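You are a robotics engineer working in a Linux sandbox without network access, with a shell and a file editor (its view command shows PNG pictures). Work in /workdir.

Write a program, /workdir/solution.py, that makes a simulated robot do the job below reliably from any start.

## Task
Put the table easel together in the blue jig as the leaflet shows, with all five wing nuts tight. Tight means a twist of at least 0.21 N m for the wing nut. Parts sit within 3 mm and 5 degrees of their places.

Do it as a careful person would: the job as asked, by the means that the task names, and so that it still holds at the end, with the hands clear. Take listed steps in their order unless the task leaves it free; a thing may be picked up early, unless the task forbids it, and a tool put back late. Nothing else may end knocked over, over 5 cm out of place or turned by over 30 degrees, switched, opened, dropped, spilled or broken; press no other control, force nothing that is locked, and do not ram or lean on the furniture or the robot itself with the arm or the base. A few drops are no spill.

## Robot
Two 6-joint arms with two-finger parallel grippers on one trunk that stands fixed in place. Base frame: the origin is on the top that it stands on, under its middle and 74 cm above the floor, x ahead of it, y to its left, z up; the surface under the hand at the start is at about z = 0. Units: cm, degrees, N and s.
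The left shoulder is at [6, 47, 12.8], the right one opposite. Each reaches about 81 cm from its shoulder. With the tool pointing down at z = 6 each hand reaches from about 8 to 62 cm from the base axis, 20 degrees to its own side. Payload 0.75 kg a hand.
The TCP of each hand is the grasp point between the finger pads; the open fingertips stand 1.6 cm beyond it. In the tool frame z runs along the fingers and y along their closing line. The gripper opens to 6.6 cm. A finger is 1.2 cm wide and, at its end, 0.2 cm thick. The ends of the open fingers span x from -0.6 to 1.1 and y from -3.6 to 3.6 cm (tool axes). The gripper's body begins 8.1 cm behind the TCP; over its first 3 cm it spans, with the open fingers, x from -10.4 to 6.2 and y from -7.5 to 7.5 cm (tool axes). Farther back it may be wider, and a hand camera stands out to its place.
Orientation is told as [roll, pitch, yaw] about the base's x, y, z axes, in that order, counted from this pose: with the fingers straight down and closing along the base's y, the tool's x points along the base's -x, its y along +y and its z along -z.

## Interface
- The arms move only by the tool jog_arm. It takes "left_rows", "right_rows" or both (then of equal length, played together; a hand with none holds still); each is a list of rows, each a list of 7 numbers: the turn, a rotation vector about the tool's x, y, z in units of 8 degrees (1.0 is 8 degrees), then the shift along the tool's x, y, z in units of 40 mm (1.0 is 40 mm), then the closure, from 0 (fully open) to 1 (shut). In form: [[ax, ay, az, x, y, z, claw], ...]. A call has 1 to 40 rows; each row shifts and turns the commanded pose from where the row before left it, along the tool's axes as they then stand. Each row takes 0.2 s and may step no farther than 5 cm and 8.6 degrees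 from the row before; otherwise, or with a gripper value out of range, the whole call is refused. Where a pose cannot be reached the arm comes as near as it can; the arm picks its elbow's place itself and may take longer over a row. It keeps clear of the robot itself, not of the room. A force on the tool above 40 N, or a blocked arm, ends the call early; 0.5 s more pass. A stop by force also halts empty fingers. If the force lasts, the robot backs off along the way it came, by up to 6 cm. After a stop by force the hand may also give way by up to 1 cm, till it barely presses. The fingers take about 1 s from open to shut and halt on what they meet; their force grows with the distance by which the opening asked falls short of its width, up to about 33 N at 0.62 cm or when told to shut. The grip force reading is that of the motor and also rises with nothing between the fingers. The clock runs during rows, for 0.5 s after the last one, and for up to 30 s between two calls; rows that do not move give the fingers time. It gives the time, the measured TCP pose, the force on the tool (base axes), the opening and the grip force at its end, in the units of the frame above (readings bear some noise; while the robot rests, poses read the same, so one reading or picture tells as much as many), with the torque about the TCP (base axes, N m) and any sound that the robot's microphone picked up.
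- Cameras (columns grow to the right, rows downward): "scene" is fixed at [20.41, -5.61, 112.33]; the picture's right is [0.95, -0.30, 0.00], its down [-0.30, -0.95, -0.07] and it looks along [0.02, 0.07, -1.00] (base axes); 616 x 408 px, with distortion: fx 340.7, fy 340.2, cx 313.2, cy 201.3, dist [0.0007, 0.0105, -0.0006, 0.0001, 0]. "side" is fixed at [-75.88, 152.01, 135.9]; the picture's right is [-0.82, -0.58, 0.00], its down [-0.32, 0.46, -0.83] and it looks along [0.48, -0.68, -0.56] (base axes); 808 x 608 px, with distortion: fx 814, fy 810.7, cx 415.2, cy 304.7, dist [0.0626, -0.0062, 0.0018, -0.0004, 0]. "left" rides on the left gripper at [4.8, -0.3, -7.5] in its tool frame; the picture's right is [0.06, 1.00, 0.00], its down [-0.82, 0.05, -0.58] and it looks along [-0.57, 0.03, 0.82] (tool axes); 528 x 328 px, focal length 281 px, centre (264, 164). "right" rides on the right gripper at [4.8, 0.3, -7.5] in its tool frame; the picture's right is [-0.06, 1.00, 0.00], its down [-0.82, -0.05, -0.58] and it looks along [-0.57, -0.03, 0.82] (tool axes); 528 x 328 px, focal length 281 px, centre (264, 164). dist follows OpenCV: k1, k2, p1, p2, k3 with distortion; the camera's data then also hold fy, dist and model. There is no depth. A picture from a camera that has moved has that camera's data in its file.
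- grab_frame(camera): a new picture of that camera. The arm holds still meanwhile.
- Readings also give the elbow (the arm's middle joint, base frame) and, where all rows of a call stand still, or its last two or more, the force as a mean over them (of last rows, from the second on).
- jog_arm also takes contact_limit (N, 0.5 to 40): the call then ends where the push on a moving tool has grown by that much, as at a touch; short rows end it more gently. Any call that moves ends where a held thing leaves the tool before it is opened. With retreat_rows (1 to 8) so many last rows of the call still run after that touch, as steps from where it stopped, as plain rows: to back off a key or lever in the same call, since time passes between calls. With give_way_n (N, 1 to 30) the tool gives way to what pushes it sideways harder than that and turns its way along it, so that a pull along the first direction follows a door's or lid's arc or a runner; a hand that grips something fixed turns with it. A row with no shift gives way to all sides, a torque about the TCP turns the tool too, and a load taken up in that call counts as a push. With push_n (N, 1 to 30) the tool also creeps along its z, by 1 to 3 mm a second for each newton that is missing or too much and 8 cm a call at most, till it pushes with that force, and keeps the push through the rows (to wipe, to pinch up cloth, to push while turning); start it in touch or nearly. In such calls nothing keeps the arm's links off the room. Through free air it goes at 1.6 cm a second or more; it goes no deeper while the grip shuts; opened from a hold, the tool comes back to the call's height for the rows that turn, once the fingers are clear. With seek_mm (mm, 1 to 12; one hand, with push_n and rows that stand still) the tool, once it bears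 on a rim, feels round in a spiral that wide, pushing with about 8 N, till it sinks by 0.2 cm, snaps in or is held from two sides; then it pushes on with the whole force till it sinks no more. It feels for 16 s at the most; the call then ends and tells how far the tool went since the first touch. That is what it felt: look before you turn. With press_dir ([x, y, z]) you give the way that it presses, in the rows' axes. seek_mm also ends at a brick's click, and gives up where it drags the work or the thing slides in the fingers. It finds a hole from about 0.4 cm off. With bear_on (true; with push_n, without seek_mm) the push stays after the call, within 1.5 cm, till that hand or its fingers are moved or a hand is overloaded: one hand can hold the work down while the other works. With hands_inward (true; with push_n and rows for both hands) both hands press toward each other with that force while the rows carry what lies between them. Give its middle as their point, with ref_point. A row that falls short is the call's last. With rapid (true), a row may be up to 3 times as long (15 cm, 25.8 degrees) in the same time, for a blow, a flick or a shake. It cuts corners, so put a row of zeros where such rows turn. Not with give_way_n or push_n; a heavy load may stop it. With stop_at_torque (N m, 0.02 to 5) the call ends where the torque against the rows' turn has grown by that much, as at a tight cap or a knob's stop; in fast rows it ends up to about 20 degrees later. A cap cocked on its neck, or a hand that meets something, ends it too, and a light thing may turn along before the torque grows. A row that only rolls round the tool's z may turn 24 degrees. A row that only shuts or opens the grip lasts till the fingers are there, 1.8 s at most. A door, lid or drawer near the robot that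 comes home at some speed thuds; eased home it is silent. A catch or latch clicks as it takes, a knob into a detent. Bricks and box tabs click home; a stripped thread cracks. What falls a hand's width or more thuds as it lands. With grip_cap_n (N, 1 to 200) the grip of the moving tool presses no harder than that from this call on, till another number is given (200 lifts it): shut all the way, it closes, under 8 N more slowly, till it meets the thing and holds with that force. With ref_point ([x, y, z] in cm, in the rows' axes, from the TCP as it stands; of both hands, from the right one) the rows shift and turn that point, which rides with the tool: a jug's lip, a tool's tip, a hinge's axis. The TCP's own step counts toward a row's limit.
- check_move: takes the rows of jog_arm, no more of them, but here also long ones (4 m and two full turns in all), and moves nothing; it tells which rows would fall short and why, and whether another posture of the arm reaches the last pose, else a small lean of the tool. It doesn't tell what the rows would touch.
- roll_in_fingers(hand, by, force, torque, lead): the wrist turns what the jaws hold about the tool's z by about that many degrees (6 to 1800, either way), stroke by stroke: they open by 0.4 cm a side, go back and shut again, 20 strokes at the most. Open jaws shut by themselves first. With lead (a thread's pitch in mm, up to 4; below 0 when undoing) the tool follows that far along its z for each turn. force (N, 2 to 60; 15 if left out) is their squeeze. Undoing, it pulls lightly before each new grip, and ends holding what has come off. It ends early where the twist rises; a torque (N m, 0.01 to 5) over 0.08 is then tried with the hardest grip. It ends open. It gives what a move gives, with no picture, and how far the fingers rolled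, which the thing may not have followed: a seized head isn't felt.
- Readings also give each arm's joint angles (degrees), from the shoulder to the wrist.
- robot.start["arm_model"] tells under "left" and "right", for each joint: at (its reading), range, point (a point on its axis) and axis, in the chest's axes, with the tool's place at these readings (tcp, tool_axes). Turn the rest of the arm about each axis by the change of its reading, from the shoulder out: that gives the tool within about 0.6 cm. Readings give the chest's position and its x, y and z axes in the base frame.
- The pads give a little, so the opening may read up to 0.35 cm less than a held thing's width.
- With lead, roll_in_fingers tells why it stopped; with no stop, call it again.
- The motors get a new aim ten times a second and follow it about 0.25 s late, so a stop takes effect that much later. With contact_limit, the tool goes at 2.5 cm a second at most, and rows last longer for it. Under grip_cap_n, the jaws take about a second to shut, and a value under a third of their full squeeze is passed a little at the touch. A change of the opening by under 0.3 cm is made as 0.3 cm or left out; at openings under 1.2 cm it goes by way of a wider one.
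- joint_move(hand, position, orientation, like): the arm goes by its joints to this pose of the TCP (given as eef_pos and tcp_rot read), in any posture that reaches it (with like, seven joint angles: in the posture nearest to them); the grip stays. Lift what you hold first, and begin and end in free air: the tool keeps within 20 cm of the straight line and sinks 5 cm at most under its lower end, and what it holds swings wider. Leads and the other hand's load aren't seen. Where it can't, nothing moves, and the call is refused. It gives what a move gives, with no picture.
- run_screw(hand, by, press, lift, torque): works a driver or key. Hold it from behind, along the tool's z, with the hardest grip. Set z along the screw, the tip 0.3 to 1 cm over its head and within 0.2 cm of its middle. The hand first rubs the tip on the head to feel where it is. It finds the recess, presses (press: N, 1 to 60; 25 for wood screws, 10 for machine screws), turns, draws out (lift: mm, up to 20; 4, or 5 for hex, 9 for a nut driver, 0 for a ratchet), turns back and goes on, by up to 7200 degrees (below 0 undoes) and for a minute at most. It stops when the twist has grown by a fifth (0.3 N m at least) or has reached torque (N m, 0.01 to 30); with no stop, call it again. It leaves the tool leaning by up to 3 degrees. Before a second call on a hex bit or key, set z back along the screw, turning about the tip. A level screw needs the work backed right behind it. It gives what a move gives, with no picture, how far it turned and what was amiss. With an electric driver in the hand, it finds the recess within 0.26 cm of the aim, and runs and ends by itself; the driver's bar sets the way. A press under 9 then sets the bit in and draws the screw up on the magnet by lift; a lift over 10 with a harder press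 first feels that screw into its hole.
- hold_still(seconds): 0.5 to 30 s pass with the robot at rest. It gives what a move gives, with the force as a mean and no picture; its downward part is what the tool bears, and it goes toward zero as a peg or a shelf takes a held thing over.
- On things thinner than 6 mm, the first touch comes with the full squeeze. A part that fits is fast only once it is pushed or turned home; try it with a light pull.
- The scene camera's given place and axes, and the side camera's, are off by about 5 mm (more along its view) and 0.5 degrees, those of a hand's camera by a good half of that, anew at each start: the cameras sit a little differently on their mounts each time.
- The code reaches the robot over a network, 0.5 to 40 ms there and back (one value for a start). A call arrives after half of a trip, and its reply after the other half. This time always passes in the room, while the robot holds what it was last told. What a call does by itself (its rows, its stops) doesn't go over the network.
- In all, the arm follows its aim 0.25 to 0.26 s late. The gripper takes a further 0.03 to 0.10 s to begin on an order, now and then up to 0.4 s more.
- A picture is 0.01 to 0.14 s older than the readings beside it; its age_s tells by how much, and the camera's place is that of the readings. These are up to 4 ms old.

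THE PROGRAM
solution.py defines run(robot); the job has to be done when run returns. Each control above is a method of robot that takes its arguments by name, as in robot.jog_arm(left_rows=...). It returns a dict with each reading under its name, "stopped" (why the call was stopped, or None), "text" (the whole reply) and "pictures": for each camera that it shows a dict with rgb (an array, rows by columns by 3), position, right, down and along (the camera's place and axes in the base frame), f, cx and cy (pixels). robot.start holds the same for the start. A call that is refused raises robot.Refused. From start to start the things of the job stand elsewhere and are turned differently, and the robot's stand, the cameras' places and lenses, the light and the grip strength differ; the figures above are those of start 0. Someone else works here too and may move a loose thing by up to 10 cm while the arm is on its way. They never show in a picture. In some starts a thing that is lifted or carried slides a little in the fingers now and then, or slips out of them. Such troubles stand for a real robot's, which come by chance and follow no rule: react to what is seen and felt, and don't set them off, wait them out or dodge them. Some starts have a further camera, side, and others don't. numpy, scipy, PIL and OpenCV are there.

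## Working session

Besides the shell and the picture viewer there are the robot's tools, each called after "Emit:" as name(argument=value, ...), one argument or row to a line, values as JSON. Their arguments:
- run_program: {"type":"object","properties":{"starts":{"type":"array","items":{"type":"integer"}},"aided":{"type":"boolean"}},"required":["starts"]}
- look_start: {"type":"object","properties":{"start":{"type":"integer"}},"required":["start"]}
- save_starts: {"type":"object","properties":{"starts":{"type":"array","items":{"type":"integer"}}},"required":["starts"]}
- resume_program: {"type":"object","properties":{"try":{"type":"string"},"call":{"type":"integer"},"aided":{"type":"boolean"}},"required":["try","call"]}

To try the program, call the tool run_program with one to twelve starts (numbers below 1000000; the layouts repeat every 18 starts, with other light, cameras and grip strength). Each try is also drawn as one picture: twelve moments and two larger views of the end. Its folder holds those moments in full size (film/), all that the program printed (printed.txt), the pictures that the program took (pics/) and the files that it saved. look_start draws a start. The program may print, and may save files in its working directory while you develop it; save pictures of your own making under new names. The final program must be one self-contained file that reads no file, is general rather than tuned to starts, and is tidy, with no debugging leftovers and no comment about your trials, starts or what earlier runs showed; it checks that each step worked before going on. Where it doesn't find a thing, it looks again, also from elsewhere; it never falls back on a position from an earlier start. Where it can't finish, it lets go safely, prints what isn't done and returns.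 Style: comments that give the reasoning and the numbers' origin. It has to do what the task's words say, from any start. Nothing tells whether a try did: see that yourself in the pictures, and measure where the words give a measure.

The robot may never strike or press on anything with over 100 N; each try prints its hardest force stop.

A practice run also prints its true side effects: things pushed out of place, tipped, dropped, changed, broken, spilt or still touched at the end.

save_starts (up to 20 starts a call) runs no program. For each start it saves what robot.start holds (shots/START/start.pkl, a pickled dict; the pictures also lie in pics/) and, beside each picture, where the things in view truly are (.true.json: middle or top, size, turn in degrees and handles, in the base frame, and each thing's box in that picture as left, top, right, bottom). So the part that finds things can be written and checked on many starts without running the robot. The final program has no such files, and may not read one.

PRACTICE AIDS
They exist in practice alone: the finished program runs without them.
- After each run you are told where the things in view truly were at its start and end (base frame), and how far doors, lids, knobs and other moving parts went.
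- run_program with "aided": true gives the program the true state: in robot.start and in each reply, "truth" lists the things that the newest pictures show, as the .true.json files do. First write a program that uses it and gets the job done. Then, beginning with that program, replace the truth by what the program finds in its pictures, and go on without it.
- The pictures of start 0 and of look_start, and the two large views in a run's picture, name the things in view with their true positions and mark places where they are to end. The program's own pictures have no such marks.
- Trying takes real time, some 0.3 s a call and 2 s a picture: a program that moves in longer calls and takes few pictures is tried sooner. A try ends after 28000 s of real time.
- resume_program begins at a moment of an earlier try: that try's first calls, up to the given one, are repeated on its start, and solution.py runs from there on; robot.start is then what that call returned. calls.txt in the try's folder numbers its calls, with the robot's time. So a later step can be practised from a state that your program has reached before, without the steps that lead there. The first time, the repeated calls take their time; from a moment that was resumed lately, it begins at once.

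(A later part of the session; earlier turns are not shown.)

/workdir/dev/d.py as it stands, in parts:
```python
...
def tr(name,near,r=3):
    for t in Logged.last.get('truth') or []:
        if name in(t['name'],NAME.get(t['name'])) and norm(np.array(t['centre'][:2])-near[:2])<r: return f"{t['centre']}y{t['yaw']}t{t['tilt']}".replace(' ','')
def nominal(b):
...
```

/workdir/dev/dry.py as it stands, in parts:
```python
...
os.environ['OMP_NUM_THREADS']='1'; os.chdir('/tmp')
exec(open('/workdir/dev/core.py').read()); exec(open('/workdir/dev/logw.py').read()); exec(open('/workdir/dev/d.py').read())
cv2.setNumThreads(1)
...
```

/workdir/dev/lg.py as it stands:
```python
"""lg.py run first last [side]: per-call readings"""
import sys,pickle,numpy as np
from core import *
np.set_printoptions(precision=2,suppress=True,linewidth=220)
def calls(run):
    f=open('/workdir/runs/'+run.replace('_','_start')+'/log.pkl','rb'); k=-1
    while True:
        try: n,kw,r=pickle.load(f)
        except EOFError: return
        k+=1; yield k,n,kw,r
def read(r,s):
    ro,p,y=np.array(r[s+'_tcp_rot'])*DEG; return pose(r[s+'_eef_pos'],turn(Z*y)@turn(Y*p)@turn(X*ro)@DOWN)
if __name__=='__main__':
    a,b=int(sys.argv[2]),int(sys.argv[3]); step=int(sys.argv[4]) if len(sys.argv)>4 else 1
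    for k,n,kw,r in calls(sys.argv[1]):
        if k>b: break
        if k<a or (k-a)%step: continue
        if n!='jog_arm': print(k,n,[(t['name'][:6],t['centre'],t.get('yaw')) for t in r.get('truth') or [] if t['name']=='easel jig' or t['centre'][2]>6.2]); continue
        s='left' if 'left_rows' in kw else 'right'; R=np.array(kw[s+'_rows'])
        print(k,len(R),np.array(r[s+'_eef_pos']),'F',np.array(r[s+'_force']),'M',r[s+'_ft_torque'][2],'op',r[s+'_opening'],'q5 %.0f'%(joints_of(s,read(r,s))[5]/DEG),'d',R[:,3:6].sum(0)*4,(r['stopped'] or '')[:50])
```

Emit:
run_program(
  starts=[216,234,252,221,230,248,222,226,232,228,217,224],
  aided=true,
)

```text
start 216: the program ran to its end; ended at 2932 s after 2053 calls; force stops 0; side effects: none; picture: runs/036_start216/film.png
truly, at the start (base frame, cm): picture ledge middle [27.0, -21.9, 3.7], turned -154.0 degrees; head rail middle [33.0, -31.3, 3.0], turned 0.0 degrees; easel leg middle [32.0, 42.7, 1.7], turned -88.0 degrees; easel leg middle [32.3, 37.1, 1.7], turned -88.0 degrees; easel mast middle [32.6, 31.5, 1.7], turned -88.0 degrees; hinged prop middle [44.8, 27.4, 1.5], turned -68.0 degrees; thick washer middle [42.0, -40.1, 2.1], turned -90.0 degrees; wing nut middle [17.5, -38.3, 0.5], turned -100.0 degrees; wing nut middle [26.6, -46.2, 0.9], turned -134.0 degrees; wing nut middle [40.6, -26.3, 1.6], turned 7.0 degrees; wing nut middle [32.8, -46.0, 1.0], turned 153.0 degrees; wing nut middle [46.4, -34.7, 1.6], turned 20.0 degrees; easel jig middle [30.5, -1.6, 2.4], turned -90.0 degrees; prop leg middle [33.6, 22.8, 1.6], turned to 0.0 degrees (shut 0.0, open 30.0); easel leaflet middle [61.5, -10.6, 13.3], turned -91.0 degrees; rail board middle [33.0, -34.1, 1.0], turned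 -90.0 degrees
truly, at the end (base frame, cm): picture ledge middle [22.6, 1.7, 4.3], turned -94.0 degrees; head rail middle [40.5, 0.4, 5.7], turned 86.0 degrees; easel leg middle [30.5, 9.0, 5.5], turned -104.0 degrees; easel leg middle [29.4, -6.7, 5.5], turned -84.0 degrees; easel mast middle [34.4, 0.8, 5.5], turned -94.0 degrees; hinged prop middle [39.5, 0.4, 6.5], turned -94.0 degrees; thick washer middle [40.5, 0.5, 6.5], turned -76.0 degrees; wing nut middle [40.5, 0.4, 7.6], turned 109.0 degrees; wing nut middle [23.2, 10.8, 7.0], turned 32.0 degrees; wing nut middle [21.9, -7.5, 7.0], turned -38.0 degrees; wing nut middle [41.0, 6.4, 7.0], turned 136.0 degrees; wing nut middle [40.1, -5.5, 7.0], turned -87.0 degrees; rail board middle [33.1, -34.0, 1.0], turned -90.0 degrees; leg board middle [32.4, 34.3, 0.6], turned -88.0 degrees; blue team shirt middle [60.4, 37.1, 3.1], its own corners (two of the hem, then the upper outer ends) [[63.6, 38.2, 0.9], [61.0, 38.9, 0.1], [54.6, 45.7, 0.1], [63.1, 27.1, 0.2]], the middle of its top edge [56.0, 35.4, 0.2], 21% lying open; prop leg middle [27.4, 1.3, 6.6], turned to 0.0 degrees (shut 0.0, open 30.0)
truly, parts that move: prop leg turns from 0 (shut) to 30 (open) degrees: 0 at the start, 0 to 0 on the way, 0 at the end
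Trouble with the middle nut: 'yaw'.
Trouble with the middle nut: 'yaw'.
Trouble with the middle nut: 'yaw'.
Trouble with the middle nut: 'yaw'.
Trouble with the middle nut: 'yaw'.
Trouble with the middle nut: 'yaw'.
Trouble with the middle nut: 'yaw'.
Trouble with the ledge's left nut: the right arm was stopped in row 4 (right hand): the held thing left the tool; the commanded pose is now the measured one.
Trouble with the ledge's left nut: the jig is no longer where it was.

start 234: the program ran to its end; ended at 2584 s after 1830 calls; force stops 0; side effects: none; picture: runs/036_start234/film.png
truly, at the start (base frame, cm): picture ledge middle [27.0, -21.9, 3.7], turned -154.0 degrees; head rail middle [33.0, -31.3, 3.0], turned 0.0 degrees; easel leg middle [32.0, 42.7, 1.7], turned -88.0 degrees; easel leg middle [32.3, 37.1, 1.7], turned -88.0 degrees; easel mast middle [32.6, 31.5, 1.7], turned -88.0 degrees; hinged prop middle [44.9, 27.3, 1.5], turned -68.0 degrees; thick washer middle [42.0, -40.1, 2.1], turned -90.0 degrees; wing nut middle [17.5, -38.3, 0.5], turned -100.0 degrees; wing nut middle [26.6, -46.2, 0.9], turned -134.0 degrees; wing nut middle [40.6, -26.4, 1.6], turned 7.0 degrees; wing nut middle [32.8, -46.0, 1.0], turned 153.0 degrees; wing nut middle [46.3, -34.8, 1.6], turned 20.0 degrees; easel jig middle [30.5, -1.6, 2.4], turned -90.0 degrees; prop leg middle [33.6, 22.8, 1.6], turned to 0.0 degrees (shut 0.0, open 30.0); rail board middle [33.0, -34.1, 1.0], turned -90.0 degrees; easel leaflet middle [61.5, -10.7, 13.3], turned -91.0 degrees
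truly, at the end (base frame, cm): picture ledge middle [22.0, -1.0, 4.3], turned -91.0 degrees; head rail middle [40.0, -1.3, 5.7], turned 89.0 degrees; easel leg middle [29.4, 6.7, 5.5], turned -101.0 degrees; easel leg middle [29.2, -9.1, 5.5], turned -81.0 degrees; easel mast middle [33.9, -1.2, 5.5], turned -91.0 degrees; hinged prop middle [38.9, -1.5, 6.5], turned -77.0 degrees; thick washer middle [39.9, -1.2, 6.5], turned 65.0 degrees; wing nut middle [40.0, -1.3, 7.6], turned 134.0 degrees; wing nut middle [40.1, 4.7, 7.0], turned 138.0 degrees; wing nut middle [21.8, -10.2, 7.0], turned -36.0 degrees; wing nut middle [22.1, 8.2, 7.0], turned 27.0 degrees; wing nut middle [39.9, -7.3, 7.0], turned -98.0 degrees; leg board middle [32.4, 34.3, 0.6], turned -88.0 degrees; rail board middle [32.9, -34.1, 1.0], turned -90.0 degrees; prop leg middle [27.0, -4.3, 6.6], turned to 0.0 degrees (shut 0.0, open 30.0); blue team shirt middle [60.4, 37.0, 3.1], its own corners (two of the hem, then the upper outer ends) [[63.6, 38.2, 0.9], [61.0, 38.8, 0.1], [54.6, 45.7, 0.1], [63.1, 27.1, 0.2]], the middle of its top edge [56.0, 35.4, 0.2], 21% lying open
truly, parts that move: prop leg turns from 0 (shut) to 30 (open) degrees: 0 at the start, 0 to 0 on the way, 0 at the end
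Trouble with the middle nut: 'yaw'.
Trouble with the middle nut: 'yaw'.
Trouble with the middle nut: 'yaw'.
Trouble with the middle nut: 'yaw'.
Trouble with the middle nut: 'yaw'.
Trouble with the middle nut: 'yaw'.
Trouble with the middle nut: 'yaw'.

start 252: the program ran to its end; ended at 3118 s after 2117 calls; force stops 0; side effects: none; picture: runs/036_start252/film.png
truly, at the start (base frame, cm): picture ledge middle [27.0, -21.9, 3.7], turned -154.0 degrees; head rail middle [33.0, -31.3, 3.0], turned 0.0 degrees; easel leg middle [32.0, 42.7, 1.7], turned -88.0 degrees; easel leg middle [32.3, 37.1, 1.7], turned -88.0 degrees; easel mast middle [32.6, 31.5, 1.7], turned -88.0 degrees; hinged prop middle [44.9, 27.3, 1.5], turned -68.0 degrees; wing nut middle [17.5, -38.3, 0.5], turned -100.0 degrees; wing nut middle [26.6, -46.2, 0.9], turned -134.0 degrees; wing nut middle [40.6, -26.4, 1.6], turned 7.0 degrees; wing nut middle [32.8, -46.0, 1.0], turned 153.0 degrees; wing nut middle [46.3, -34.8, 1.6], turned 20.0 degrees; easel jig middle [30.5, -1.6, 2.4], turned -90.0 degrees; prop leg middle [33.6, 22.8, 1.6], turned to 0.0 degrees (shut 0.0, open 30.0); easel leaflet middle [61.5, -10.7, 13.3], turned -91.0 degrees; rail board middle [33.0, -34.1, 1.0], turned -90.0 degrees; leg board middle [32.4, 34.3, 0.6], turned -88.0 degrees
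truly, at the end (base frame, cm): picture ledge middle [22.0, -1.4, 4.3], turned -92.0 degrees; head rail middle [40.0, -2.1, 5.7], turned 88.0 degrees; easel leg middle [29.6, 6.2, 5.5], turned -103.0 degrees; easel leg middle [29.1, -9.6, 5.5], turned -82.0 degrees; easel mast middle [33.9, -1.8, 5.5], turned -92.0 degrees; hinged prop middle [39.0, -2.1, 6.5], turned -92.0 degrees; thick washer middle [40.0, -2.1, 6.5], turned -125.0 degrees; wing nut middle [22.4, 7.8, 7.0], turned -149.0 degrees; wing nut middle [40.0, -2.1, 7.6], turned -21.0 degrees; wing nut middle [21.6, -10.6, 7.0], turned -42.0 degrees; wing nut middle [40.2, 3.9, 7.0], turned 137.0 degrees; wing nut middle [39.7, -8.1, 7.0], turned -35.0 degrees; leg board middle [32.4, 34.3, 0.6], turned -88.0 degrees; rail board middle [33.2, -34.1, 1.0], turned -91.0 degrees; blue team shirt middle [60.4, 37.0, 3.1], its own corners (two of the hem, then the upper outer ends) [[63.6, 38.2, 0.9], [61.0, 38.8, 0.1], [54.6, 45.7, 0.1], [63.1, 27.1, 0.2]], the middle of its top edge [56.0, 35.4, 0.2], 21% lying open; prop leg middle [26.8, -1.6, 6.6], turned to 0.0 degrees (shut 0.0, open 30.0)
truly, parts that move: prop leg turns from 0 (shut) to 30 (open) degrees: 0 at the start, 0 to 0.1 on the way, 0 at the end
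Trouble with the middle nut: the fingers did not close on the nut.
Trouble with the middle nut: the nut does not get tight.
Trouble with the middle nut: 'yaw'.
Trouble with the middle nut: 'yaw'.
Trouble with the middle nut: 'yaw'.
Trouble with the middle nut: the fork has slipped off the nut.
Trouble with the middle nut: 'yaw'.
Trouble with the ledge's left nut: the right arm was stopped in row 17 (right hand): the held thing left the tool; the commanded pose is now the measured one.
Trouble with the head rail's left nut: the nut is no longer where it was.
Trouble with the head rail's left nut: no nut is to be seen.
Trouble with the head rail's left nut: no nut is to be seen.

start 221: the program ran to its end; ended at 2478 s after 1770 calls; force stops 0; side effects: none; picture: runs/036_start221/film.png
truly, at the start (base frame, cm): picture ledge middle [32.6, -26.2, 3.8], turned -4.0 degrees; head rail middle [42.1, -32.7, 3.0], turned -175.0 degrees; easel leg middle [29.4, 40.1, 1.7], turned -97.0 degrees; easel leg middle [28.8, 34.6, 1.7], turned -97.0 degrees; easel mast middle [32.8, 28.2, 1.7], turned -101.0 degrees; hinged prop middle [37.4, 22.3, 1.5], turned -97.0 degrees; thick washer middle [40.6, -40.8, 2.1], turned -94.0 degrees; wing nut middle [13.4, -36.3, 0.5], turned -159.0 degrees; wing nut middle [35.5, -42.9, 1.6], turned 62.0 degrees; wing nut middle [25.7, -39.1, 1.6], turned -174.0 degrees; wing nut middle [44.8, -43.9, 1.6], turned -50.0 degrees; wing nut middle [24.0, -43.9, 1.6], turned -118.0 degrees; rail board middle [32.1, -34.2, 1.0], turned -94.0 degrees; leg board middle [28.5, 31.8, 0.6], turned -97.0 degrees; blue team shirt middle [60.4, 37.0, 3.1], its own corners (two of the hem, then the upper outer ends)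 [[63.6, 38.2, 0.9], [61.0, 38.8, 0.1], [54.6, 45.7, 0.1], [63.1, 27.1, 0.2]], the middle of its top edge [56.0, 35.4, 0.2], 21% lying open; prop leg middle [25.3, 23.7, 1.6], turned to 0.0 degrees (shut 0.0, open 30.0)
truly, at the end (base frame, cm): picture ledge middle [21.4, -1.3, 4.3], turned -91.0 degrees; head rail middle [39.5, -1.8, 5.7], turned -92.0 degrees; easel leg middle [28.9, 6.4, 5.5], turned -102.0 degrees; easel leg middle [28.6, -9.4, 5.5], turned -82.0 degrees; easel mast middle [33.3, -1.7, 5.5], turned -91.0 degrees; hinged prop middle [38.5, -1.8, 6.5], turned -91.0 degrees; thick washer middle [39.4, -1.8, 6.5], turned -76.0 degrees; wing nut middle [39.3, -7.8, 7.0], turned -79.0 degrees; wing nut middle [39.5, -1.8, 7.6], turned -58.0 degrees; wing nut middle [21.2, -10.5, 7.0], turned -71.0 degrees; wing nut middle [39.6, 4.2, 7.0], turned 131.0 degrees; wing nut middle [21.7, 7.9, 7.0], turned -1.0 degrees; leg board middle [28.5, 31.8, 0.6], turned -97.0 degrees; rail board middle [31.9, -34.0, 1.0], turned -94.0 degrees; blue team shirt middle [60.4, 37.0, 3.1], its own corners (two of the hem, then the upper outer ends) [[63.6, 38.2, 0.9], [61.0, 38.8, 0.1], [54.6, 45.7, 0.1], [63.1, 27.1, 0.2]], the middle of its top edge [56.0, 35.4, 0.2], 21% lying open; prop leg middle [26.3, -1.5, 6.6], turned to 0.0 degrees (shut 0.0, open 30.0)
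truly, parts that move: prop leg turns from 0 (shut) to 30 (open) degrees: 0 at the start, 0 to 0 on the way, 0 at the end
Trouble with the middle nut: 'yaw'.
Trouble with the middle nut: 'yaw'.
Trouble with the middle nut: 'yaw'.
Trouble with the middle nut: 'yaw'.
Trouble with the middle nut: 'yaw'.
Trouble with the middle nut: 'yaw'.
Trouble with the middle nut: 'yaw'.

start 230: the program ran to its end; ended at 2392 s after 1677 calls; force stops 0; side effects: none; picture: runs/036_start230/film.png
truly, at the start (base frame, cm): picture ledge middle [28.0, -31.1, 3.8], turned 0.0 degrees; head rail middle [28.0, -36.3, 3.0], turned 0.0 degrees; easel leg middle [25.1, 37.4, 1.7], turned -88.0 degrees; easel leg middle [25.4, 31.8, 1.7], turned -88.0 degrees; easel mast middle [25.7, 26.2, 1.7], turned -88.0 degrees; hinged prop middle [35.9, 21.1, 1.5], turned -88.0 degrees; thick washer middle [37.0, -45.1, 2.1], turned -90.0 degrees; wing nut middle [10.0, -32.0, 0.5], turned -41.0 degrees; wing nut middle [18.5, -46.9, 1.6], turned 44.0 degrees; wing nut middle [39.3, -49.7, 1.6], turned -69.0 degrees; wing nut middle [24.0, -48.3, 1.6], turned -128.0 degrees; wing nut middle [17.3, -25.8, 0.9], turned 5.0 degrees; rail board middle [28.0, -39.1, 1.0], turned -90.0 degrees; blue team shirt middle [55.4, 32.0, 3.1], its own corners (two of the hem, then the upper outer ends) [[58.6, 33.2, 0.9], [56.0, 33.8, 0.1], [49.6, 40.7, 0.1], [58.1, 22.1, 0.2]], the middle of its top edge [51.0, 30.4, 0.2], 21% lying open; leg board middle [25.6, 29.0, 0.6], turned -88.0 degrees; prop leg middle [23.7, 20.6, 1.6], turned to 0.0 degrees (shut 0.0, open 30.0)
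truly, at the end (base frame, cm): picture ledge middle [16.9, -5.8, 4.3], turned 90.0 degrees; head rail middle [34.8, -5.9, 5.7], turned 89.0 degrees; easel leg middle [24.2, 2.0, 5.5], turned -100.0 degrees; easel leg middle [24.1, -13.8, 5.5], turned -80.0 degrees; easel mast middle [28.7, -5.9, 5.5], turned -90.0 degrees; hinged prop middle [33.8, -5.9, 6.5], turned -90.0 degrees; thick washer middle [34.9, -5.9, 6.5], turned -92.0 degrees; wing nut middle [34.8, -11.9, 7.0], turned -79.0 degrees; wing nut middle [34.8, -5.9, 7.6], turned -118.0 degrees; wing nut middle [34.9, 0.1, 7.0], turned 175.0 degrees; wing nut middle [16.9, 3.4, 7.0], turned -36.0 degrees; wing nut middle [16.8, -15.0, 7.0], turned -44.0 degrees; rail board middle [27.7, -39.1, 1.0], turned -90.0 degrees; leg board middle [25.6, 29.0, 0.6], turned -88.0 degrees; blue team shirt middle [55.4, 32.0, 3.1], its own corners (two of the hem, then the upper outer ends) [[58.6, 33.2, 0.9], [56.0, 33.8, 0.1], [49.6, 40.7, 0.1], [58.1, 22.1, 0.2]], the middle of its top edge [51.0, 30.4, 0.2], 21% lying open; prop leg middle [21.7, -5.9, 6.6], turned to 0.0 degrees (shut 0.0, open 30.0)
truly, parts that move: prop leg turns from 0 (shut) to 30 (open) degrees: 0 at the start, 0 to 0 on the way, 0 at the end
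Trouble with the middle nut: 'yaw'.
Trouble with the middle nut: 'yaw'.
Trouble with the middle nut: 'yaw'.
Trouble with the middle nut: 'yaw'.
Trouble with the middle nut: 'yaw'.
Trouble with the middle nut: 'yaw'.
Trouble with the middle nut: 'yaw'.

start 248: the program ran to its end; ended at 2386 s after 1733 calls; force stops 0; side effects: none; picture: runs/036_start248/film.png
truly, at the start (base frame, cm): picture ledge middle [28.0, -31.1, 3.8], turned 0.0 degrees; head rail middle [28.0, -36.3, 3.0], turned 0.0 degrees; easel leg middle [25.1, 37.4, 1.7], turned -88.0 degrees; easel leg middle [25.4, 31.8, 1.7], turned -88.0 degrees; easel mast middle [25.7, 26.3, 1.7], turned -88.0 degrees; hinged prop middle [35.8, 21.1, 1.5], turned -88.0 degrees; thick washer middle [37.0, -45.1, 2.1], turned -90.0 degrees; wing nut middle [10.1, -31.9, 0.5], turned -41.0 degrees; wing nut middle [18.5, -46.9, 1.6], turned 44.0 degrees; wing nut middle [39.3, -49.7, 1.6], turned -69.0 degrees; wing nut middle [24.1, -48.3, 1.6], turned -128.0 degrees; wing nut middle [17.4, -25.8, 0.9], turned 5.0 degrees; rail board middle [28.0, -39.1, 1.0], turned -90.0 degrees; blue team shirt middle [55.4, 32.1, 3.1], its own corners (two of the hem, then the upper outer ends) [[58.6, 33.2, 0.9], [56.0, 33.9, 0.1], [49.6, 40.7, 0.1], [58.1, 22.1, 0.2]], the middle of its top edge [51.0, 30.4, 0.2], 21% lying open; leg board middle [25.5, 29.0, 0.6], turned -88.0 degrees; prop leg middle [23.7, 20.6, 1.6], turned to 0.0 degrees (shut 0.0, open 30.0)
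truly, at the end (base frame, cm): picture ledge middle [16.5, -6.0, 4.3], turned 89.0 degrees; head rail middle [34.5, -6.4, 5.7], turned 89.0 degrees; easel leg middle [24.1, 1.7, 5.5], turned -101.0 degrees; easel leg middle [23.8, -14.0, 5.5], turned -81.0 degrees; easel mast middle [28.4, -6.3, 5.5], turned -91.0 degrees; hinged prop middle [33.5, -6.4, 6.5], turned -92.0 degrees; thick washer middle [34.6, -6.4, 6.5], turned -88.0 degrees; wing nut middle [34.4, -12.4, 7.0], turned -91.0 degrees; wing nut middle [34.5, -6.4, 7.6], turned -125.0 degrees; wing nut middle [34.7, -0.4, 7.0], turned 179.0 degrees; wing nut middle [16.7, 3.1, 7.0], turned -36.0 degrees; wing nut middle [16.4, -15.2, 7.0], turned -37.0 degrees; rail board middle [28.0, -39.1, 1.0], turned -90.0 degrees; leg board middle [25.5, 29.0, 0.6], turned -88.0 degrees; blue team shirt middle [55.4, 32.1, 3.1], its own corners (two of the hem, then the upper outer ends) [[58.6, 33.2, 0.9], [56.0, 33.9, 0.1], [49.6, 40.7, 0.1], [58.1, 22.1, 0.2]], the middle of its top edge [51.0, 30.4, 0.2], 21% lying open; prop leg middle [21.4, -6.1, 6.6], turned to 0.0 degrees (shut 0.0, open 30.0)
truly, parts that move: prop leg turns from 0 (shut) to 30 (open) degrees: 0 at the start, 0 to 0 on the way, 0 at the end
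Trouble with the middle nut: 'yaw'.
Trouble with the middle nut: 'yaw'.
Trouble with the middle nut: 'yaw'.
Trouble with the middle nut: 'yaw'.
Trouble with the middle nut: 'yaw'.
Trouble with the middle nut: 'yaw'.
Trouble with the middle nut: 'yaw'.

start 222: the program ran to its end; ended at 2818 s after 2008 calls; force stops 0; side effects: easel jig was pushed out of place; picture: runs/036_start222/film.png
truly, at the start (base frame, cm): picture ledge middle [34.0, -20.2, 2.7], turned -3.0 degrees; head rail middle [24.1, -28.1, 3.0], turned 174.0 degrees; easel leg middle [33.3, 39.4, 1.7], turned -92.0 degrees; easel leg middle [33.0, 33.8, 1.7], turned -92.0 degrees; easel mast middle [32.9, 28.2, 1.7], turned -92.0 degrees; hinged prop middle [36.8, 20.0, 1.7], turned -84.0 degrees; thick washer middle [43.0, -40.2, 2.1], turned -89.0 degrees; wing nut middle [20.5, -36.9, 1.6], turned -55.0 degrees; wing nut middle [37.9, -37.2, 1.6], turned -159.0 degrees; wing nut middle [33.6, -43.5, 1.6], turned -55.0 degrees; wing nut middle [47.3, -31.8, 1.6], turned 45.0 degrees; wing nut middle [39.2, -42.0, 1.6], turned -47.0 degrees; easel jig middle [30.5, -1.6, 2.4], turned -90.0 degrees; rail board middle [33.9, -34.3, 1.0], turned -89.0 degrees; prop leg middle [24.7, 18.8, 1.3], turned to 0.0 degrees (shut 0.0, open 30.0); easel leaflet middle [61.3, -6.5, 13.3], turned -89.0 degrees
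truly, at the end (base frame, cm): picture ledge middle [24.9, -8.4, 4.3], turned -88.0 degrees; head rail middle [42.9, -7.7, 5.7], turned 92.0 degrees; easel leg middle [31.9, -0.3, 5.5], turned -98.0 degrees; easel leg middle [32.5, -16.0, 5.5], turned -78.0 degrees; easel mast middle [36.8, -8.0, 5.5], turned -88.0 degrees; hinged prop middle [41.9, -7.4, 6.5], turned -108.0 degrees; thick washer middle [42.9, -7.7, 6.5], turned 150.0 degrees; wing nut middle [42.7, -1.7, 7.0], turned -2.0 degrees; wing nut middle [43.1, -13.7, 7.0], turned 115.0 degrees; wing nut middle [24.7, 0.8, 7.0], turned 88.0 degrees; wing nut middle [25.2, -17.6, 7.0], turned -42.0 degrees; wing nut middle [42.9, -7.7, 7.6], turned -17.0 degrees; leg board middle [33.0, 31.0, 0.6], turned -92.0 degrees; rail board middle [34.8, -35.7, 1.0], turned -84.0 degrees; blue team shirt middle [60.4, 37.1, 3.1], its own corners (two of the hem, then the upper outer ends) [[63.6, 38.2, 0.9], [61.0, 38.9, 0.1], [54.6, 45.7, 0.1], [63.1, 27.1, 0.2]], the middle of its top edge [56.0, 35.4, 0.2], 21% lying open; easel jig middle [33.9, -8.0, 2.4], turned -88.0 degrees
truly, parts that move: prop leg turns from 0 (shut) to 30 (open) degrees: 0 at the start, 0 to 0.9 on the way, -0 at the end
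Trouble with the head rail's right nut: the right arm was stopped in row 3 (right hand): the held thing left the tool; the commanded pose is now the measured one.
Trouble with the middle nut: the right arm does not get to [ 19. -40.   7.].
Trouble with the middle nut: 'yaw'.
Trouble with the middle nut: 'yaw'.
Trouble with the middle nut: 'yaw'.
Trouble with the middle nut: 'yaw'.
Trouble with the middle nut: the jig is no longer where it was.
Trouble with the middle nut: the fork has slipped off the nut.
Trouble with the ledge's left nut: the jig is no longer where it was.
Trouble with the ledge's left nut: the fork has slipped off the nut.
Trouble with the ledge's left nut: the fork has slipped off the nut.
Trouble with the ledge's left nut: the jig is no longer where it was.
Trouble with the head rail's left nut: the fingers did not close on the nut.

start 226: the program ran to its end; ended at 2500 s after 1813 calls; force stops 0; side effects: none; picture: runs/036_start226/film.png
truly, at the start (base frame, cm): picture ledge middle [31.4, -25.9, 2.7], turned -3.0 degrees; head rail middle [28.0, -36.3, 3.0], turned 0.0 degrees; easel leg middle [24.7, 33.9, 1.7], turned -98.0 degrees; easel leg middle [24.0, 28.4, 1.7], turned -98.0 degrees; easel mast middle [26.9, 20.6, 1.7], turned -95.0 degrees; hinged prop middle [32.4, 15.9, 1.5], turned -98.0 degrees; thick washer middle [37.0, -45.1, 2.1], turned -90.0 degrees; wing nut middle [12.8, -34.5, 0.9], turned 74.0 degrees; wing nut middle [24.4, -48.7, 1.6], turned 167.0 degrees; wing nut middle [39.7, -39.7, 1.6], turned -151.0 degrees; wing nut middle [33.2, -41.6, 1.6], turned 166.0 degrees; wing nut middle [19.3, -31.8, 1.6], turned -107.0 degrees; blue team shirt middle [55.4, 32.1, 3.1], its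 own corners (two of the hem, then the upper outer ends) [[58.6, 33.2, 0.9], [56.0, 33.9, 0.1], [49.6, 40.7, 0.1], [58.1, 22.1, 0.2]], the middle of its top edge [51.0, 30.4, 0.2], 21% lying open; rail board middle [28.0, -39.1, 1.0], turned -90.0 degrees; leg board middle [23.6, 25.6, 0.6], turned -98.0 degrees; prop leg middle [20.3, 17.6, 1.6], turned to 0.0 degrees (shut 0.0, open 30.0)
truly, at the end (base frame, cm): picture ledge middle [16.8, -5.7, 4.3], turned -91.0 degrees; head rail middle [34.7, -6.0, 5.7], turned 89.0 degrees; easel leg middle [24.3, 2.1, 5.5], turned -101.0 degrees; easel leg middle [24.0, -13.8, 5.5], turned -81.0 degrees; easel mast middle [28.6, -5.9, 5.5], turned -91.0 degrees; hinged prop middle [33.7, -6.0, 6.5], turned -91.0 degrees; thick washer middle [34.7, -6.0, 6.5], turned -92.0 degrees; wing nut middle [34.6, -12.0, 7.0], turned -34.0 degrees; wing nut middle [34.9, 0.0, 7.0], turned -125.0 degrees; wing nut middle [16.9, 3.5, 7.0], turned -64.0 degrees; wing nut middle [34.7, -6.0, 7.6], turned -98.0 degrees; wing nut middle [16.6, -14.9, 7.0], turned -68.0 degrees; rail board middle [27.9, -39.1, 1.0], turned -90.0 degrees; leg board middle [23.6, 25.6, 0.6], turned -98.0 degrees; blue team shirt middle [55.4, 32.1, 3.1], its own corners (two of the hem, then the upper outer ends) [[58.6, 33.2, 0.9], [56.0, 33.9, 0.1], [49.6, 40.7, 0.1], [58.1, 22.1, 0.2]], the middle of its top edge [51.0, 30.4, 0.2], 21% lying open; prop leg middle [21.6, -5.9, 6.6], turned to 0.0 degrees (shut 0.0, open 30.0)
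truly, parts that move: prop leg turns from 0 (shut) to 30 (open) degrees: 0 at the start, 0 to 0.2 on the way, 0 at the end
Trouble with the left leg: the left arm was stopped in row 6 (left hand): the held thing left the tool; the commanded pose is now the measured one.
Trouble with the middle nut: 'yaw'.
Trouble with the middle nut: 'yaw'.
Trouble with the middle nut: 'yaw'.
Trouble with the middle nut: 'yaw'.
Trouble with the middle nut: 'yaw'.
Trouble with the middle nut: the fork has slipped off the nut.
Trouble with the middle nut: 'yaw'.

start 232: the program ran to its end; ended at 2321 s after 1652 calls; force stops 0; side effects: none; picture: runs/036_start232/film.png
truly, at the start (base frame, cm): picture ledge middle [38.0, -31.3, 3.8], turned 1.0 degrees; head rail middle [38.1, -36.5, 3.0], turned 1.0 degrees; easel leg middle [29.8, 37.0, 1.7], turned -73.0 degrees; easel leg middle [35.5, 28.3, 1.7], turned -96.0 degrees; easel mast middle [35.0, 22.7, 1.7], turned -96.0 degrees; hinged prop middle [44.3, 16.2, 1.5], turned -96.0 degrees; thick washer middle [47.3, -45.1, 2.1], turned -89.0 degrees; wing nut middle [18.5, -40.6, 0.5], turned 55.0 degrees; wing nut middle [34.7, -47.3, 1.6], turned 105.0 degrees; wing nut middle [29.1, -26.4, 0.9], turned -9.0 degrees; wing nut middle [42.8, -48.8, 1.6], turned -37.0 degrees; wing nut middle [49.1, -35.1, 1.6], turned -26.0 degrees; easel jig middle [35.5, -6.6, 2.4], turned -90.0 degrees; prop leg middle [32.2, 17.4, 1.6], turned to 0.0 degrees (shut 0.0, open 30.0); leg board middle [35.2, 25.5, 0.6], turned -96.0 degrees; rail board middle [38.2, -39.3, 1.0], turned -89.0 degrees
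truly, at the end (base frame, cm): picture ledge middle [26.4, -6.7, 4.3], turned 88.0 degrees; head rail middle [44.4, -7.1, 5.7], turned 88.0 degrees; easel leg middle [34.0, 1.0, 5.5], turned -102.0 degrees; easel leg middle [33.6, -14.7, 5.5], turned -81.0 degrees; easel mast middle [38.2, -7.0, 5.5], turned -91.0 degrees; hinged prop middle [43.3, -7.1, 6.5], turned -91.0 degrees; thick washer middle [44.4, -7.2, 6.5], turned 163.0 degrees; wing nut middle [44.4, -7.1, 7.6], turned 150.0 degrees; wing nut middle [26.6, 2.5, 7.0], turned -37.0 degrees; wing nut middle [26.2, -15.9, 7.0], turned 144.0 degrees; wing nut middle [44.6, -1.1, 7.0], turned 8.0 degrees; wing nut middle [44.2, -13.1, 7.0], turned -35.0 degrees; rail board middle [38.1, -39.2, 1.0], turned -89.0 degrees; leg board middle [35.2, 25.5, 0.6], turned -96.0 degrees; prop leg middle [31.1, -6.9, 6.6], turned to 0.0 degrees (shut 0.0, open 30.0); easel jig middle [35.4, -6.9, 2.4], turned -92.0 degrees
truly, parts that move: prop leg turns from 0 (shut) to 30 (open) degrees: 0 at the start, 0 to 0 on the way, 0 at the end
Trouble with the middle nut: 'yaw'.
Trouble with the middle nut: 'yaw'.
Trouble with the middle nut: 'yaw'.
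Trouble with the middle nut: 'yaw'.
Trouble with the middle nut: the fork has slipped off the nut.
Trouble with the middle nut: 'yaw'.
Trouble with the middle nut: 'yaw'.

start 228: the program ran to its end; ended at 2364 s after 1673 calls; force stops 0; side effects: none; picture: runs/036_start228/film.png
truly, at the start (base frame, cm): picture ledge middle [35.3, -25.2, 3.8], turned 19.0 degrees; head rail middle [32.7, -32.2, 3.0], turned 8.0 degrees; easel leg middle [32.0, 41.0, 1.7], turned -96.0 degrees; easel leg middle [31.4, 35.5, 1.7], turned -96.0 degrees; easel mast middle [30.9, 29.9, 1.7], turned -96.0 degrees; hinged prop middle [40.2, 23.3, 1.5], turned -96.0 degrees; thick washer middle [42.8, -39.7, 2.1], turned -82.0 degrees; wing nut middle [13.7, -33.5, 0.5], turned 89.0 degrees; wing nut middle [29.4, -37.1, 1.6], turned 144.0 degrees; wing nut middle [34.7, -36.7, 1.6], turned -39.0 degrees; wing nut middle [39.7, -35.6, 1.6], turned -27.0 degrees; wing nut middle [45.2, -35.7, 1.6], turned -146.0 degrees; easel jig middle [30.5, -1.6, 2.4], turned -90.0 degrees; prop leg middle [28.1, 24.6, 1.6], turned to 0.0 degrees (shut 0.0, open 30.0); easel leaflet middle [60.9, -3.4, 13.3], turned -91.0 degrees; rail board middle [33.1, -35.0, 1.0], turned -82.0 degrees
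truly, at the end (base frame, cm): picture ledge middle [21.7, -1.2, 4.3], turned 89.0 degrees; head rail middle [39.6, -1.4, 5.7], turned 89.0 degrees; easel leg middle [29.0, 6.7, 5.5], turned -101.0 degrees; easel leg middle [28.9, -9.2, 5.5], turned -80.0 degrees; easel mast middle [33.5, -1.3, 5.5], turned -90.0 degrees; hinged prop middle [38.6, -1.4, 6.5], turned -91.0 degrees; thick washer middle [39.6, -1.4, 6.5], turned -77.0 degrees; wing nut middle [39.7, 4.6, 7.0], turned 139.0 degrees; wing nut middle [39.6, -1.4, 7.6], turned -40.0 degrees; wing nut middle [39.5, -7.4, 7.0], turned -34.0 degrees; wing nut middle [21.5, -10.4, 7.0], turned -38.0 degrees; wing nut middle [21.8, 8.0, 7.0], turned -170.0 degrees; rail board middle [33.1, -35.0, 1.0], turned -82.0 degrees; leg board middle [31.2, 32.7, 0.6], turned -96.0 degrees; blue team shirt middle [60.4, 37.0, 3.1], its own corners (two of the hem, then the upper outer ends) [[63.6, 38.2, 0.9], [61.0, 38.8, 0.1], [54.6, 45.7, 0.1], [63.1, 27.1, 0.2]], the middle of its top edge [56.0, 35.4, 0.2], 21% lying open; prop leg middle [26.5, -1.1, 6.6], turned to 0.0 degrees (shut 0.0, open 30.0)
truly, parts that move: prop leg turns from 0 (shut) to 30 (open) degrees: 0 at the start, 0 to 1.2 on the way, 0 at the end
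Trouble with the head rail: the head rail is no longer where it was.
Trouble with the middle nut: 'yaw'.
Trouble with the middle nut: 'yaw'.
Trouble with the middle nut: 'yaw'.
Trouble with the middle nut: 'yaw'.
Trouble with the middle nut: 'yaw'.
Trouble with the middle nut: 'yaw'.
Trouble with the middle nut: 'yaw'.

start 217: the program ran to its end; ended at 2559 s after 1805 calls; force stops 0; side effects: none; picture: runs/036_start217/film.png
truly, at the start (base frame, cm): picture ledge middle [29.9, -24.0, 3.8], turned 20.0 degrees; head rail middle [33.0, -31.3, 3.0], turned 0.0 degrees; easel leg middle [25.1, 37.2, 1.7], turned -68.0 degrees; easel leg middle [29.9, 31.2, 1.7], turned -83.0 degrees; easel mast middle [30.7, 25.7, 1.7], turned -83.0 degrees; hinged prop middle [41.2, 21.4, 1.5], turned -83.0 degrees; thick washer middle [42.0, -40.1, 2.1], turned -90.0 degrees; wing nut middle [16.4, -35.5, 0.5], turned 141.0 degrees; wing nut middle [46.2, -32.6, 1.6], turned -51.0 degrees; wing nut middle [25.7, -43.0, 1.6], turned -43.0 degrees; wing nut middle [45.0, -46.4, 0.9], turned 94.0 degrees; wing nut middle [44.2, -25.7, 1.6], turned -22.0 degrees; leg board middle [30.3, 28.4, 0.6], turned -83.0 degrees; blue team shirt middle [60.4, 37.1, 3.1], its own corners (two of the hem, then the upper outer ends) [[63.6, 38.2, 0.9], [61.0, 38.9, 0.1], [54.6, 45.7, 0.1], [63.1, 27.1, 0.2]], the middle of its top edge [56.0, 35.4, 0.2], 21% lying open; rail board middle [33.0, -34.1, 1.0], turned -90.0 degrees; prop leg middle [29.2, 19.8, 1.6], turned to 0.0 degrees (shut 0.0, open 30.0)
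truly, at the end (base frame, cm): picture ledge middle [21.6, -1.0, 4.3], turned 89.0 degrees; head rail middle [39.5, -1.4, 5.7], turned 89.0 degrees; easel leg middle [29.0, 6.7, 5.5], turned -101.0 degrees; easel leg middle [28.7, -9.0, 5.5], turned -81.0 degrees; easel mast middle [33.4, -1.3, 5.5], turned -91.0 degrees; hinged prop middle [38.5, -1.4, 6.5], turned -91.0 degrees; thick washer middle [39.5, -1.4, 6.5], turned -55.0 degrees; wing nut middle [39.5, -1.4, 7.6], turned -58.0 degrees; wing nut middle [39.4, -7.4, 7.0], turned -60.0 degrees; wing nut middle [21.8, 8.2, 7.0], turned -170.0 degrees; wing nut middle [39.7, 4.6, 7.0], turned 138.0 degrees; wing nut middle [21.4, -10.2, 7.0], turned -37.0 degrees; rail board middle [32.6, -34.1, 1.0], turned -90.0 degrees; leg board middle [30.3, 28.4, 0.6], turned -83.0 degrees; blue team shirt middle [60.4, 37.1, 3.1], its own corners (two of the hem, then the upper outer ends) [[63.6, 38.2, 0.9], [61.0, 38.9, 0.1], [54.6, 45.7, 0.1], [63.1, 27.1, 0.2]], the middle of its top edge [56.0, 35.4, 0.2], 21% lying open; prop leg middle [26.3, -1.2, 6.6], turned to 0.0 degrees (shut 0.0, open 30.0)
truly, parts that move: prop leg turns from 0 (shut) to 30 (open) degrees: 0 at the start, 0 to 0.1 on the way, 0 at the end
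Trouble with the middle nut: 'yaw'.
Trouble with the middle nut: 'yaw'.
Trouble with the middle nut: 'yaw'.
Trouble with the middle nut: 'yaw'.
Trouble with the middle nut: 'yaw'.
Trouble with the middle nut: 'yaw'.
Trouble with the middle nut: 'yaw'.

start 224: the program ran to its end; ended at 3175 s after 2300 calls; force stops 0; side effects: none; picture: runs/036_start224/film.png
truly, at the start (base frame, cm): picture ledge middle [32.5, -25.8, 3.8], turned 5.0 degrees; head rail middle [32.9, -31.0, 3.0], turned 5.0 degrees; easel leg middle [31.9, 39.9, 1.7], turned -89.0 degrees; easel leg middle [32.1, 34.3, 1.7], turned -89.0 degrees; easel mast middle [32.3, 28.7, 1.7], turned -89.0 degrees; hinged prop middle [42.3, 23.3, 1.5], turned -89.0 degrees; thick washer middle [42.6, -39.0, 2.1], turned -85.0 degrees; wing nut middle [18.5, -34.9, 0.9], turned 50.0 degrees; wing nut middle [24.5, -45.3, 1.6], turned 23.0 degrees; wing nut middle [40.7, -42.7, 1.6], turned -158.0 degrees; wing nut middle [46.5, -37.6, 1.6], turned -110.0 degrees; wing nut middle [28.1, -35.7, 1.6], turned -34.0 degrees; easel jig middle [30.5, -1.6, 2.4], turned -90.0 degrees; rail board middle [33.2, -33.8, 1.0], turned -85.0 degrees; prop leg middle [30.2, 23.1, 1.6], turned to 0.0 degrees (shut 0.0, open 30.0); easel leaflet middle [60.9, -1.1, 13.3], turned -91.0 degrees
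truly, at the end (base frame, cm): picture ledge middle [22.6, -1.4, 4.3], turned 90.0 degrees; head rail middle [40.6, -1.5, 5.7], turned 90.0 degrees; easel leg middle [30.0, 6.4, 5.5], turned -101.0 degrees; easel leg middle [29.9, -9.3, 5.5], turned -80.0 degrees; easel mast middle [34.5, -1.5, 5.5], turned -90.0 degrees; hinged prop middle [39.6, -1.5, 6.5], turned -90.0 degrees; thick washer middle [40.6, -1.5, 6.5], turned -58.0 degrees; wing nut middle [40.6, -7.5, 7.0], turned -50.0 degrees; wing nut middle [40.6, 4.5, 7.0], turned 38.0 degrees; wing nut middle [22.7, 7.8, 7.0], turned 150.0 degrees; wing nut middle [40.6, -1.5, 7.6], turned -178.0 degrees; wing nut middle [22.6, -10.6, 7.0], turned -47.0 degrees; rail board middle [33.4, -33.5, 1.0], turned -85.0 degrees; leg board middle [32.2, 31.5, 0.6], turned -89.0 degrees; blue team shirt middle [60.4, 37.0, 3.1], its own corners (two of the hem, then the upper outer ends) [[63.6, 38.2, 0.9], [61.0, 38.8, 0.1], [54.6, 45.7, 0.1], [63.1, 27.1, 0.2]], the middle of its top edge [56.0, 35.4, 0.2], 21% lying open; prop leg middle [27.4, -1.5, 6.6], turned to 0.0 degrees (shut 0.0, open 30.0)
truly, parts that move: prop leg turns from 0 (shut) to 30 (open) degrees: 0 at the start, 0 to 0.1 on the way, 0 at the end
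Trouble with the head rail's right nut: the nut does not come to lie as it should.
Trouble with the middle nut: 'yaw'.
Trouble with the middle nut: 'yaw'.
Trouble with the middle nut: 'yaw'.
Trouble with the middle nut: 'yaw'.
Trouble with the middle nut: the hand does not stay over the nut.
Trouble with the middle nut: the hand does not stay over the nut.
Trouble with the middle nut: the hand does not stay over the nut.
Trouble with the ledge's left nut: the hand does not stay over the nut.
Trouble with the head rail's left nut: the hand does not stay over the nut.
```

```bash
cd /workdir; python - <<'E'
s=open('dev/d.py').read()
s=s.replace("""return f"{t['centre']}y{t['yaw']}t{t['tilt']}".replace(' ','')""","""return f"{t['centre']}y{t.get('yaw')}t{t.get('tilt')}{t.get('value','')}".replace(' ','')""")
open('dev/d.py','w').write(s)
E
cat > dev/jh.py <<'E'
"""jh.py run: history of the jig's true place"""
from lg import *
for run in sys.argv[1:]:
    last=None; out=[]
    for k,n,kw,r in calls(run):
        for t in r.get('truth') or []:
            if t['name']=='easel jig':
                c=np.array(t['centre'][:2]+[t['yaw']/4])
                if last is None: last=c
                if np.abs(c-last).max()>.45: out.append(f"{k}:{(c-last)[0]:.1f},{(c-last)[1]:.1f},{(c-last)[2]*4:.0f}"); last=c
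    print(run,' '.join(out))
E
cd dev; python jh.py 036_{216,234,252,221,230,248,222,226,232,228,217,224}; grep -n "TROUBLE\|JIG\|CHECKP\|tight\|pushing" ../runs/036_start222/notes.txt | cut -c1-170 | grep -v "^[0-9]*:\[[0-9]\{1,3\}|"
```

```text
036_216 1004:0.1,1.3,2 1422:0.5,0.2,0 1700:0.1,0.3,-2 1701:0.2,1.0,-3
036_234 1264:0.2,0.5,0
036_252 1424:0.2,0.5,0 1477:0.0,-0.5,-1
036_221 
036_230 968:0.2,0.5,0
036_248 
036_222 1308:0.1,-0.2,-2 1310:-0.6,-1.3,-2 1313:3.4,0.3,-1 1314:-0.5,-1.0,-1 1458:-0.1,-0.5,-1 1460:0.0,-0.6,1 1463:-0.2,-0.4,2 1467:-1.0,-1.9,7 1593:-0.1,-0.7,2 1604:0.1,-1.5,3 1678:0.7,0.0,-1 1721:0.8,0.1,-2 1739:0.9,1.4,-4
036_226 1447:0.3,0.7,-1
036_232 1384:-0.1,-0.3,-2
036_228 
036_217 
036_224 1799:0.6,-0.1,-1 1800:0.4,0.5,1
209:[1104|1492s] tight k=12 M=0.44 off=-0.14,0.02,0.39 op=1.32 lean=0.60
212:[1114|1507s] TROUBLE step=the middle nut why=Traceback (most recent call last):
227:[1155|1560s] tight k=0 M=0.68 off=-0.29,0.15,0.12 op=1.77 lean=4.02
230:[1165|1579s] TROUBLE step=the middle nut why=Traceback (most recent call last):
244:[1202|1625s] tight k=0 M=0.63 off=-0.21,0.25,0.11 op=1.76 lean=4.00
247:[1213|1642s] TROUBLE step=the middle nut why=Traceback (most recent call last):
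261:[1252|1692s] tight k=0 M=0.66 off=-0.53,0.49,-0.08 op=1.94 lean=4.42
264:[1263|1710s] TROUBLE step=the middle nut why=Traceback (most recent call last):
282:[1309|1771s] JIG SLID #139 r=0.55 n=168 by=0.21,-0.19,0.00,0.00,0.00,-1.82
290:[1320|1799s] TROUBLE step=the middle nut why=the jig is no longer where it was
291:[1328|1813s] JIG SLID #141 r=0.75 n=532 by=2.19,-2.06,0.00,0.00,0.00,-4.04
294:[1362|1859s] TROUBLE step=the middle nut why=the fork has slipped off the nut
306:[1432|1969s] JIG SLID #151 r=0.68 n=199 by=0.13,-0.40,0.00,0.00,0.00,-0.85
315:[1466|2002s] JIG SLID #154 r=0.59 n=217 by=-0.31,-1.14,0.00,0.00,0.00,2.07
319:[1473|2017s] TROUBLE step=the ledge's left nut why=the jig is no longer where it was
320:[1482|2034s] JIG SLID #156 r=0.72 n=858 by=-1.18,-2.03,0.00,0.00,0.00,7.59
331:[1603|2204s] JIG SLID #159 r=0.58 n=204 by=-0.11,-1.04,0.00,0.00,0.00,3.08
334:[1607|2213s] TROUBLE step=the ledge's left nut why=the fork has slipped off the nut
335:[1615|2227s] JIG SLID #160 r=0.68 n=793 by=0.20,-1.05,0.00,0.00,0.00,2.82
346:[1681|2319s] TROUBLE step=the ledge's left nut why=the fork has slipped off the nut
347:[1689|2332s] JIG SLID #163 r=0.78 n=955 by=1.00,-0.05,0.00,0.00,0.00,-1.67
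356:[1731|2390s] JIG SLID #166 r=0.63 n=215 by=0.64,0.09,0.00,0.00,0.00,-2.11
361:[1742|2414s] TROUBLE step=the ledge's left nut why=the jig is no longer where it was
362:[1750|2428s] JIG SLID #168 r=0.68 n=755 by=0.77,1.59,0.00,0.00,0.00,-3.22
365:[1783|2469s] tight k=0 M=0.51 off=-0.24,0.11,-0.29 op=1.72 lean=0.80
367:[1789|2478s] CHECKPOINT 11 
369:[1815|2517s] pushing rail board short=-0.03 way=2.30,0.02,-0.00 lean=0.00 miss=-0.01,-0.04,0.03,-0.40,-0.10,-0.06
374:[1849|2565s] TROUBLE step=the head rail's left nut why=the fingers did not close on the nut
404:[1998|2801s] tight k=12 M=0.54 off=-0.03,0.01,0.31 op=1.77 lean=6.15
406:[2005|2812s] CHECKPOINT 12 
```

```bash
cd /workdir/dev; cat lg.py lg5.py; sed -n '264,294p' ../runs/036_start222/notes.txt | grep -v "^  \|^Key\|^Trace" | cut -c1-200
```

```text
"""lg.py run first last [side]: per-call readings"""
import sys,pickle,numpy as np
from core import *
np.set_printoptions(precision=2,suppress=True,linewidth=220)
def calls(run):
    f=open('/workdir/runs/'+run.replace('_','_start')+'/log.pkl','rb'); k=-1
    while True:
        try: n,kw,r=pickle.load(f)
        except EOFError: return
        k+=1; yield k,n,kw,r
def read(r,s):
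    ro,p,y=np.array(r[s+'_tcp_rot'])*DEG; return pose(r[s+'_eef_pos'],turn(Z*y)@turn(Y*p)@turn(X*ro)@DOWN)
if __name__=='__main__':
    a,b=int(sys.argv[2]),int(sys.argv[3]); step=int(sys.argv[4]) if len(sys.argv)>4 else 1
    for k,n,kw,r in calls(sys.argv[1]):
        if k>b: break
        if k<a or (k-a)%step: continue
        if n!='jog_arm': print(k,n,[(t['name'][:6],t['centre'],t.get('yaw')) for t in r.get('truth') or [] if t['name']=='easel jig' or t['centre'][2]>6.2]); continue
        s='left' if 'left_rows' in kw else 'right'; R=np.array(kw[s+'_rows'])
        print(k,len(R),np.array(r[s+'_eef_pos']),'F',np.array(r[s+'_force']),'M',r[s+'_ft_torque'][2],'op',r[s+'_opening'],'q5 %.0f'%(joints_of(s,read(r,s))[5]/DEG),'d',R[:,3:6].sum(0)*4,(r['stopped'] or '')[:50])
"""lg5.py run first last: per-call readings with joints and texts"""
from lg import *
a,b=int(sys.argv[2]),int(sys.argv[3])
for k,n,kw,r in calls(sys.argv[1]):
    if k>b: break
    if k<a or n!='jog_arm': continue
    s='left' if 'left_rows' in kw else 'right'; R=np.array(kw[s+'_rows'])
    print(k,len(R),np.array(r[s+'_eef_pos']),np.array(r[s+'_tcp_rot']),'q',np.array(r[s+'_joint angles']),'mine',(joints_of(s,read(r,s))/DEG).round(0),'d',R[:,3:6].sum(0)*4,(r['stopped'] or '')[:50], r['text'][:int(sys.argv[4])].replace('\n',' ') if len(sys.argv)>4 else '')
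[1263|1710s] TROUBLE step=the middle nut why=Traceback (most recent call last):

[1275|1733s] measured nut #138 score=0.75 gap=-0.00,-0.01,-0.01,-0.08,-0.32,-17.04 second=#137 tr=[39.6,-1.5,7.6]y-18.0t0
[1296|1754s] settle k=1 off=0.70,-0.38,0.00 lead=0.59,-0.33,-0.00
[1297|1756s] settle k=2 off=0.43,-0.11,0.01 lead=0.70,-0.38,0.00
[1298|1758s] settle k=3 off=0.34,-0.13,0.00 lead=0.70,-0.43,0.00
[1299|1760s] settle k=4 off=0.34,-0.13,0.00 lead=0.70,-0.48,0.01
[1299|1760s] stroke k=0 off=0.35,-0.11,-0.35 lead=0.70,-0.48,0.01 seen=39.47,-0.92,8.55 start=67.51 tr=[39.5,-1.5,7.6]y-18.0t0
[1309|1771s] JIG SLID #139 r=0.55 n=168 by=0.21,-0.19,0.00,0.00,0.00,-1.82
[1310|1779s] stroke k=1 off=0.02,-0.02,0.03 lead=0.70,-0.49,0.01 seen=39.55,-1.69,8.66 start=-45.00 tr=[39.0,-3.7,7.6]y-23.0t0
[1314|1790s] settle k=1 off=-0.62,0.59,0.01 lead=0.45,-0.37,0.01
[1315|1792s] settle k=2 off=-0.45,0.49,0.01 lead=0.27,-0.17,0.02
[1316|1793s] settle k=3 off=-0.28,0.30,0.01 lead=0.16,-0.05,0.02
[1317|1795s] settle k=4 off=-0.13,0.23,0.01 lead=0.11,0.04,0.02
[1317|1795s] stroke k=2 off=-0.12,0.26,-0.44 lead=0.11,0.04,0.02 seen=39.55,-1.69,8.66 start=-45.00 tr=None
[1320|1799s] jig #140 r=0.05,-0.01 n=209 moved=0.01,-0.03,0.01,-0.00,0.00,-0.00
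[1320|1799s] TROUBLE step=the middle nut why=the jig is no longer where it was
[1328|1813s] JIG SLID #141 r=0.75 n=532 by=2.19,-2.06,0.00,0.00,0.00,-4.04
[1332|1822s] measured nut #143 score=0.77 gap=0.01,-0.00,0.00,-0.76,0.10,154.86 second=#142 tr=[41.8,-4.9,7.6]y-25.0t0
[1354|1848s] stroke k=0 off=0.08,-0.07,-0.78 lead=0.03,-0.03,-0.00 seen=41.75,-4.39,8.63 start=73.20 tr=[41.8,-4.9,7.6]y-25.0t0
[1362|1859s] TROUBLE step=the middle nut why=the fork has slipped off the nut
```

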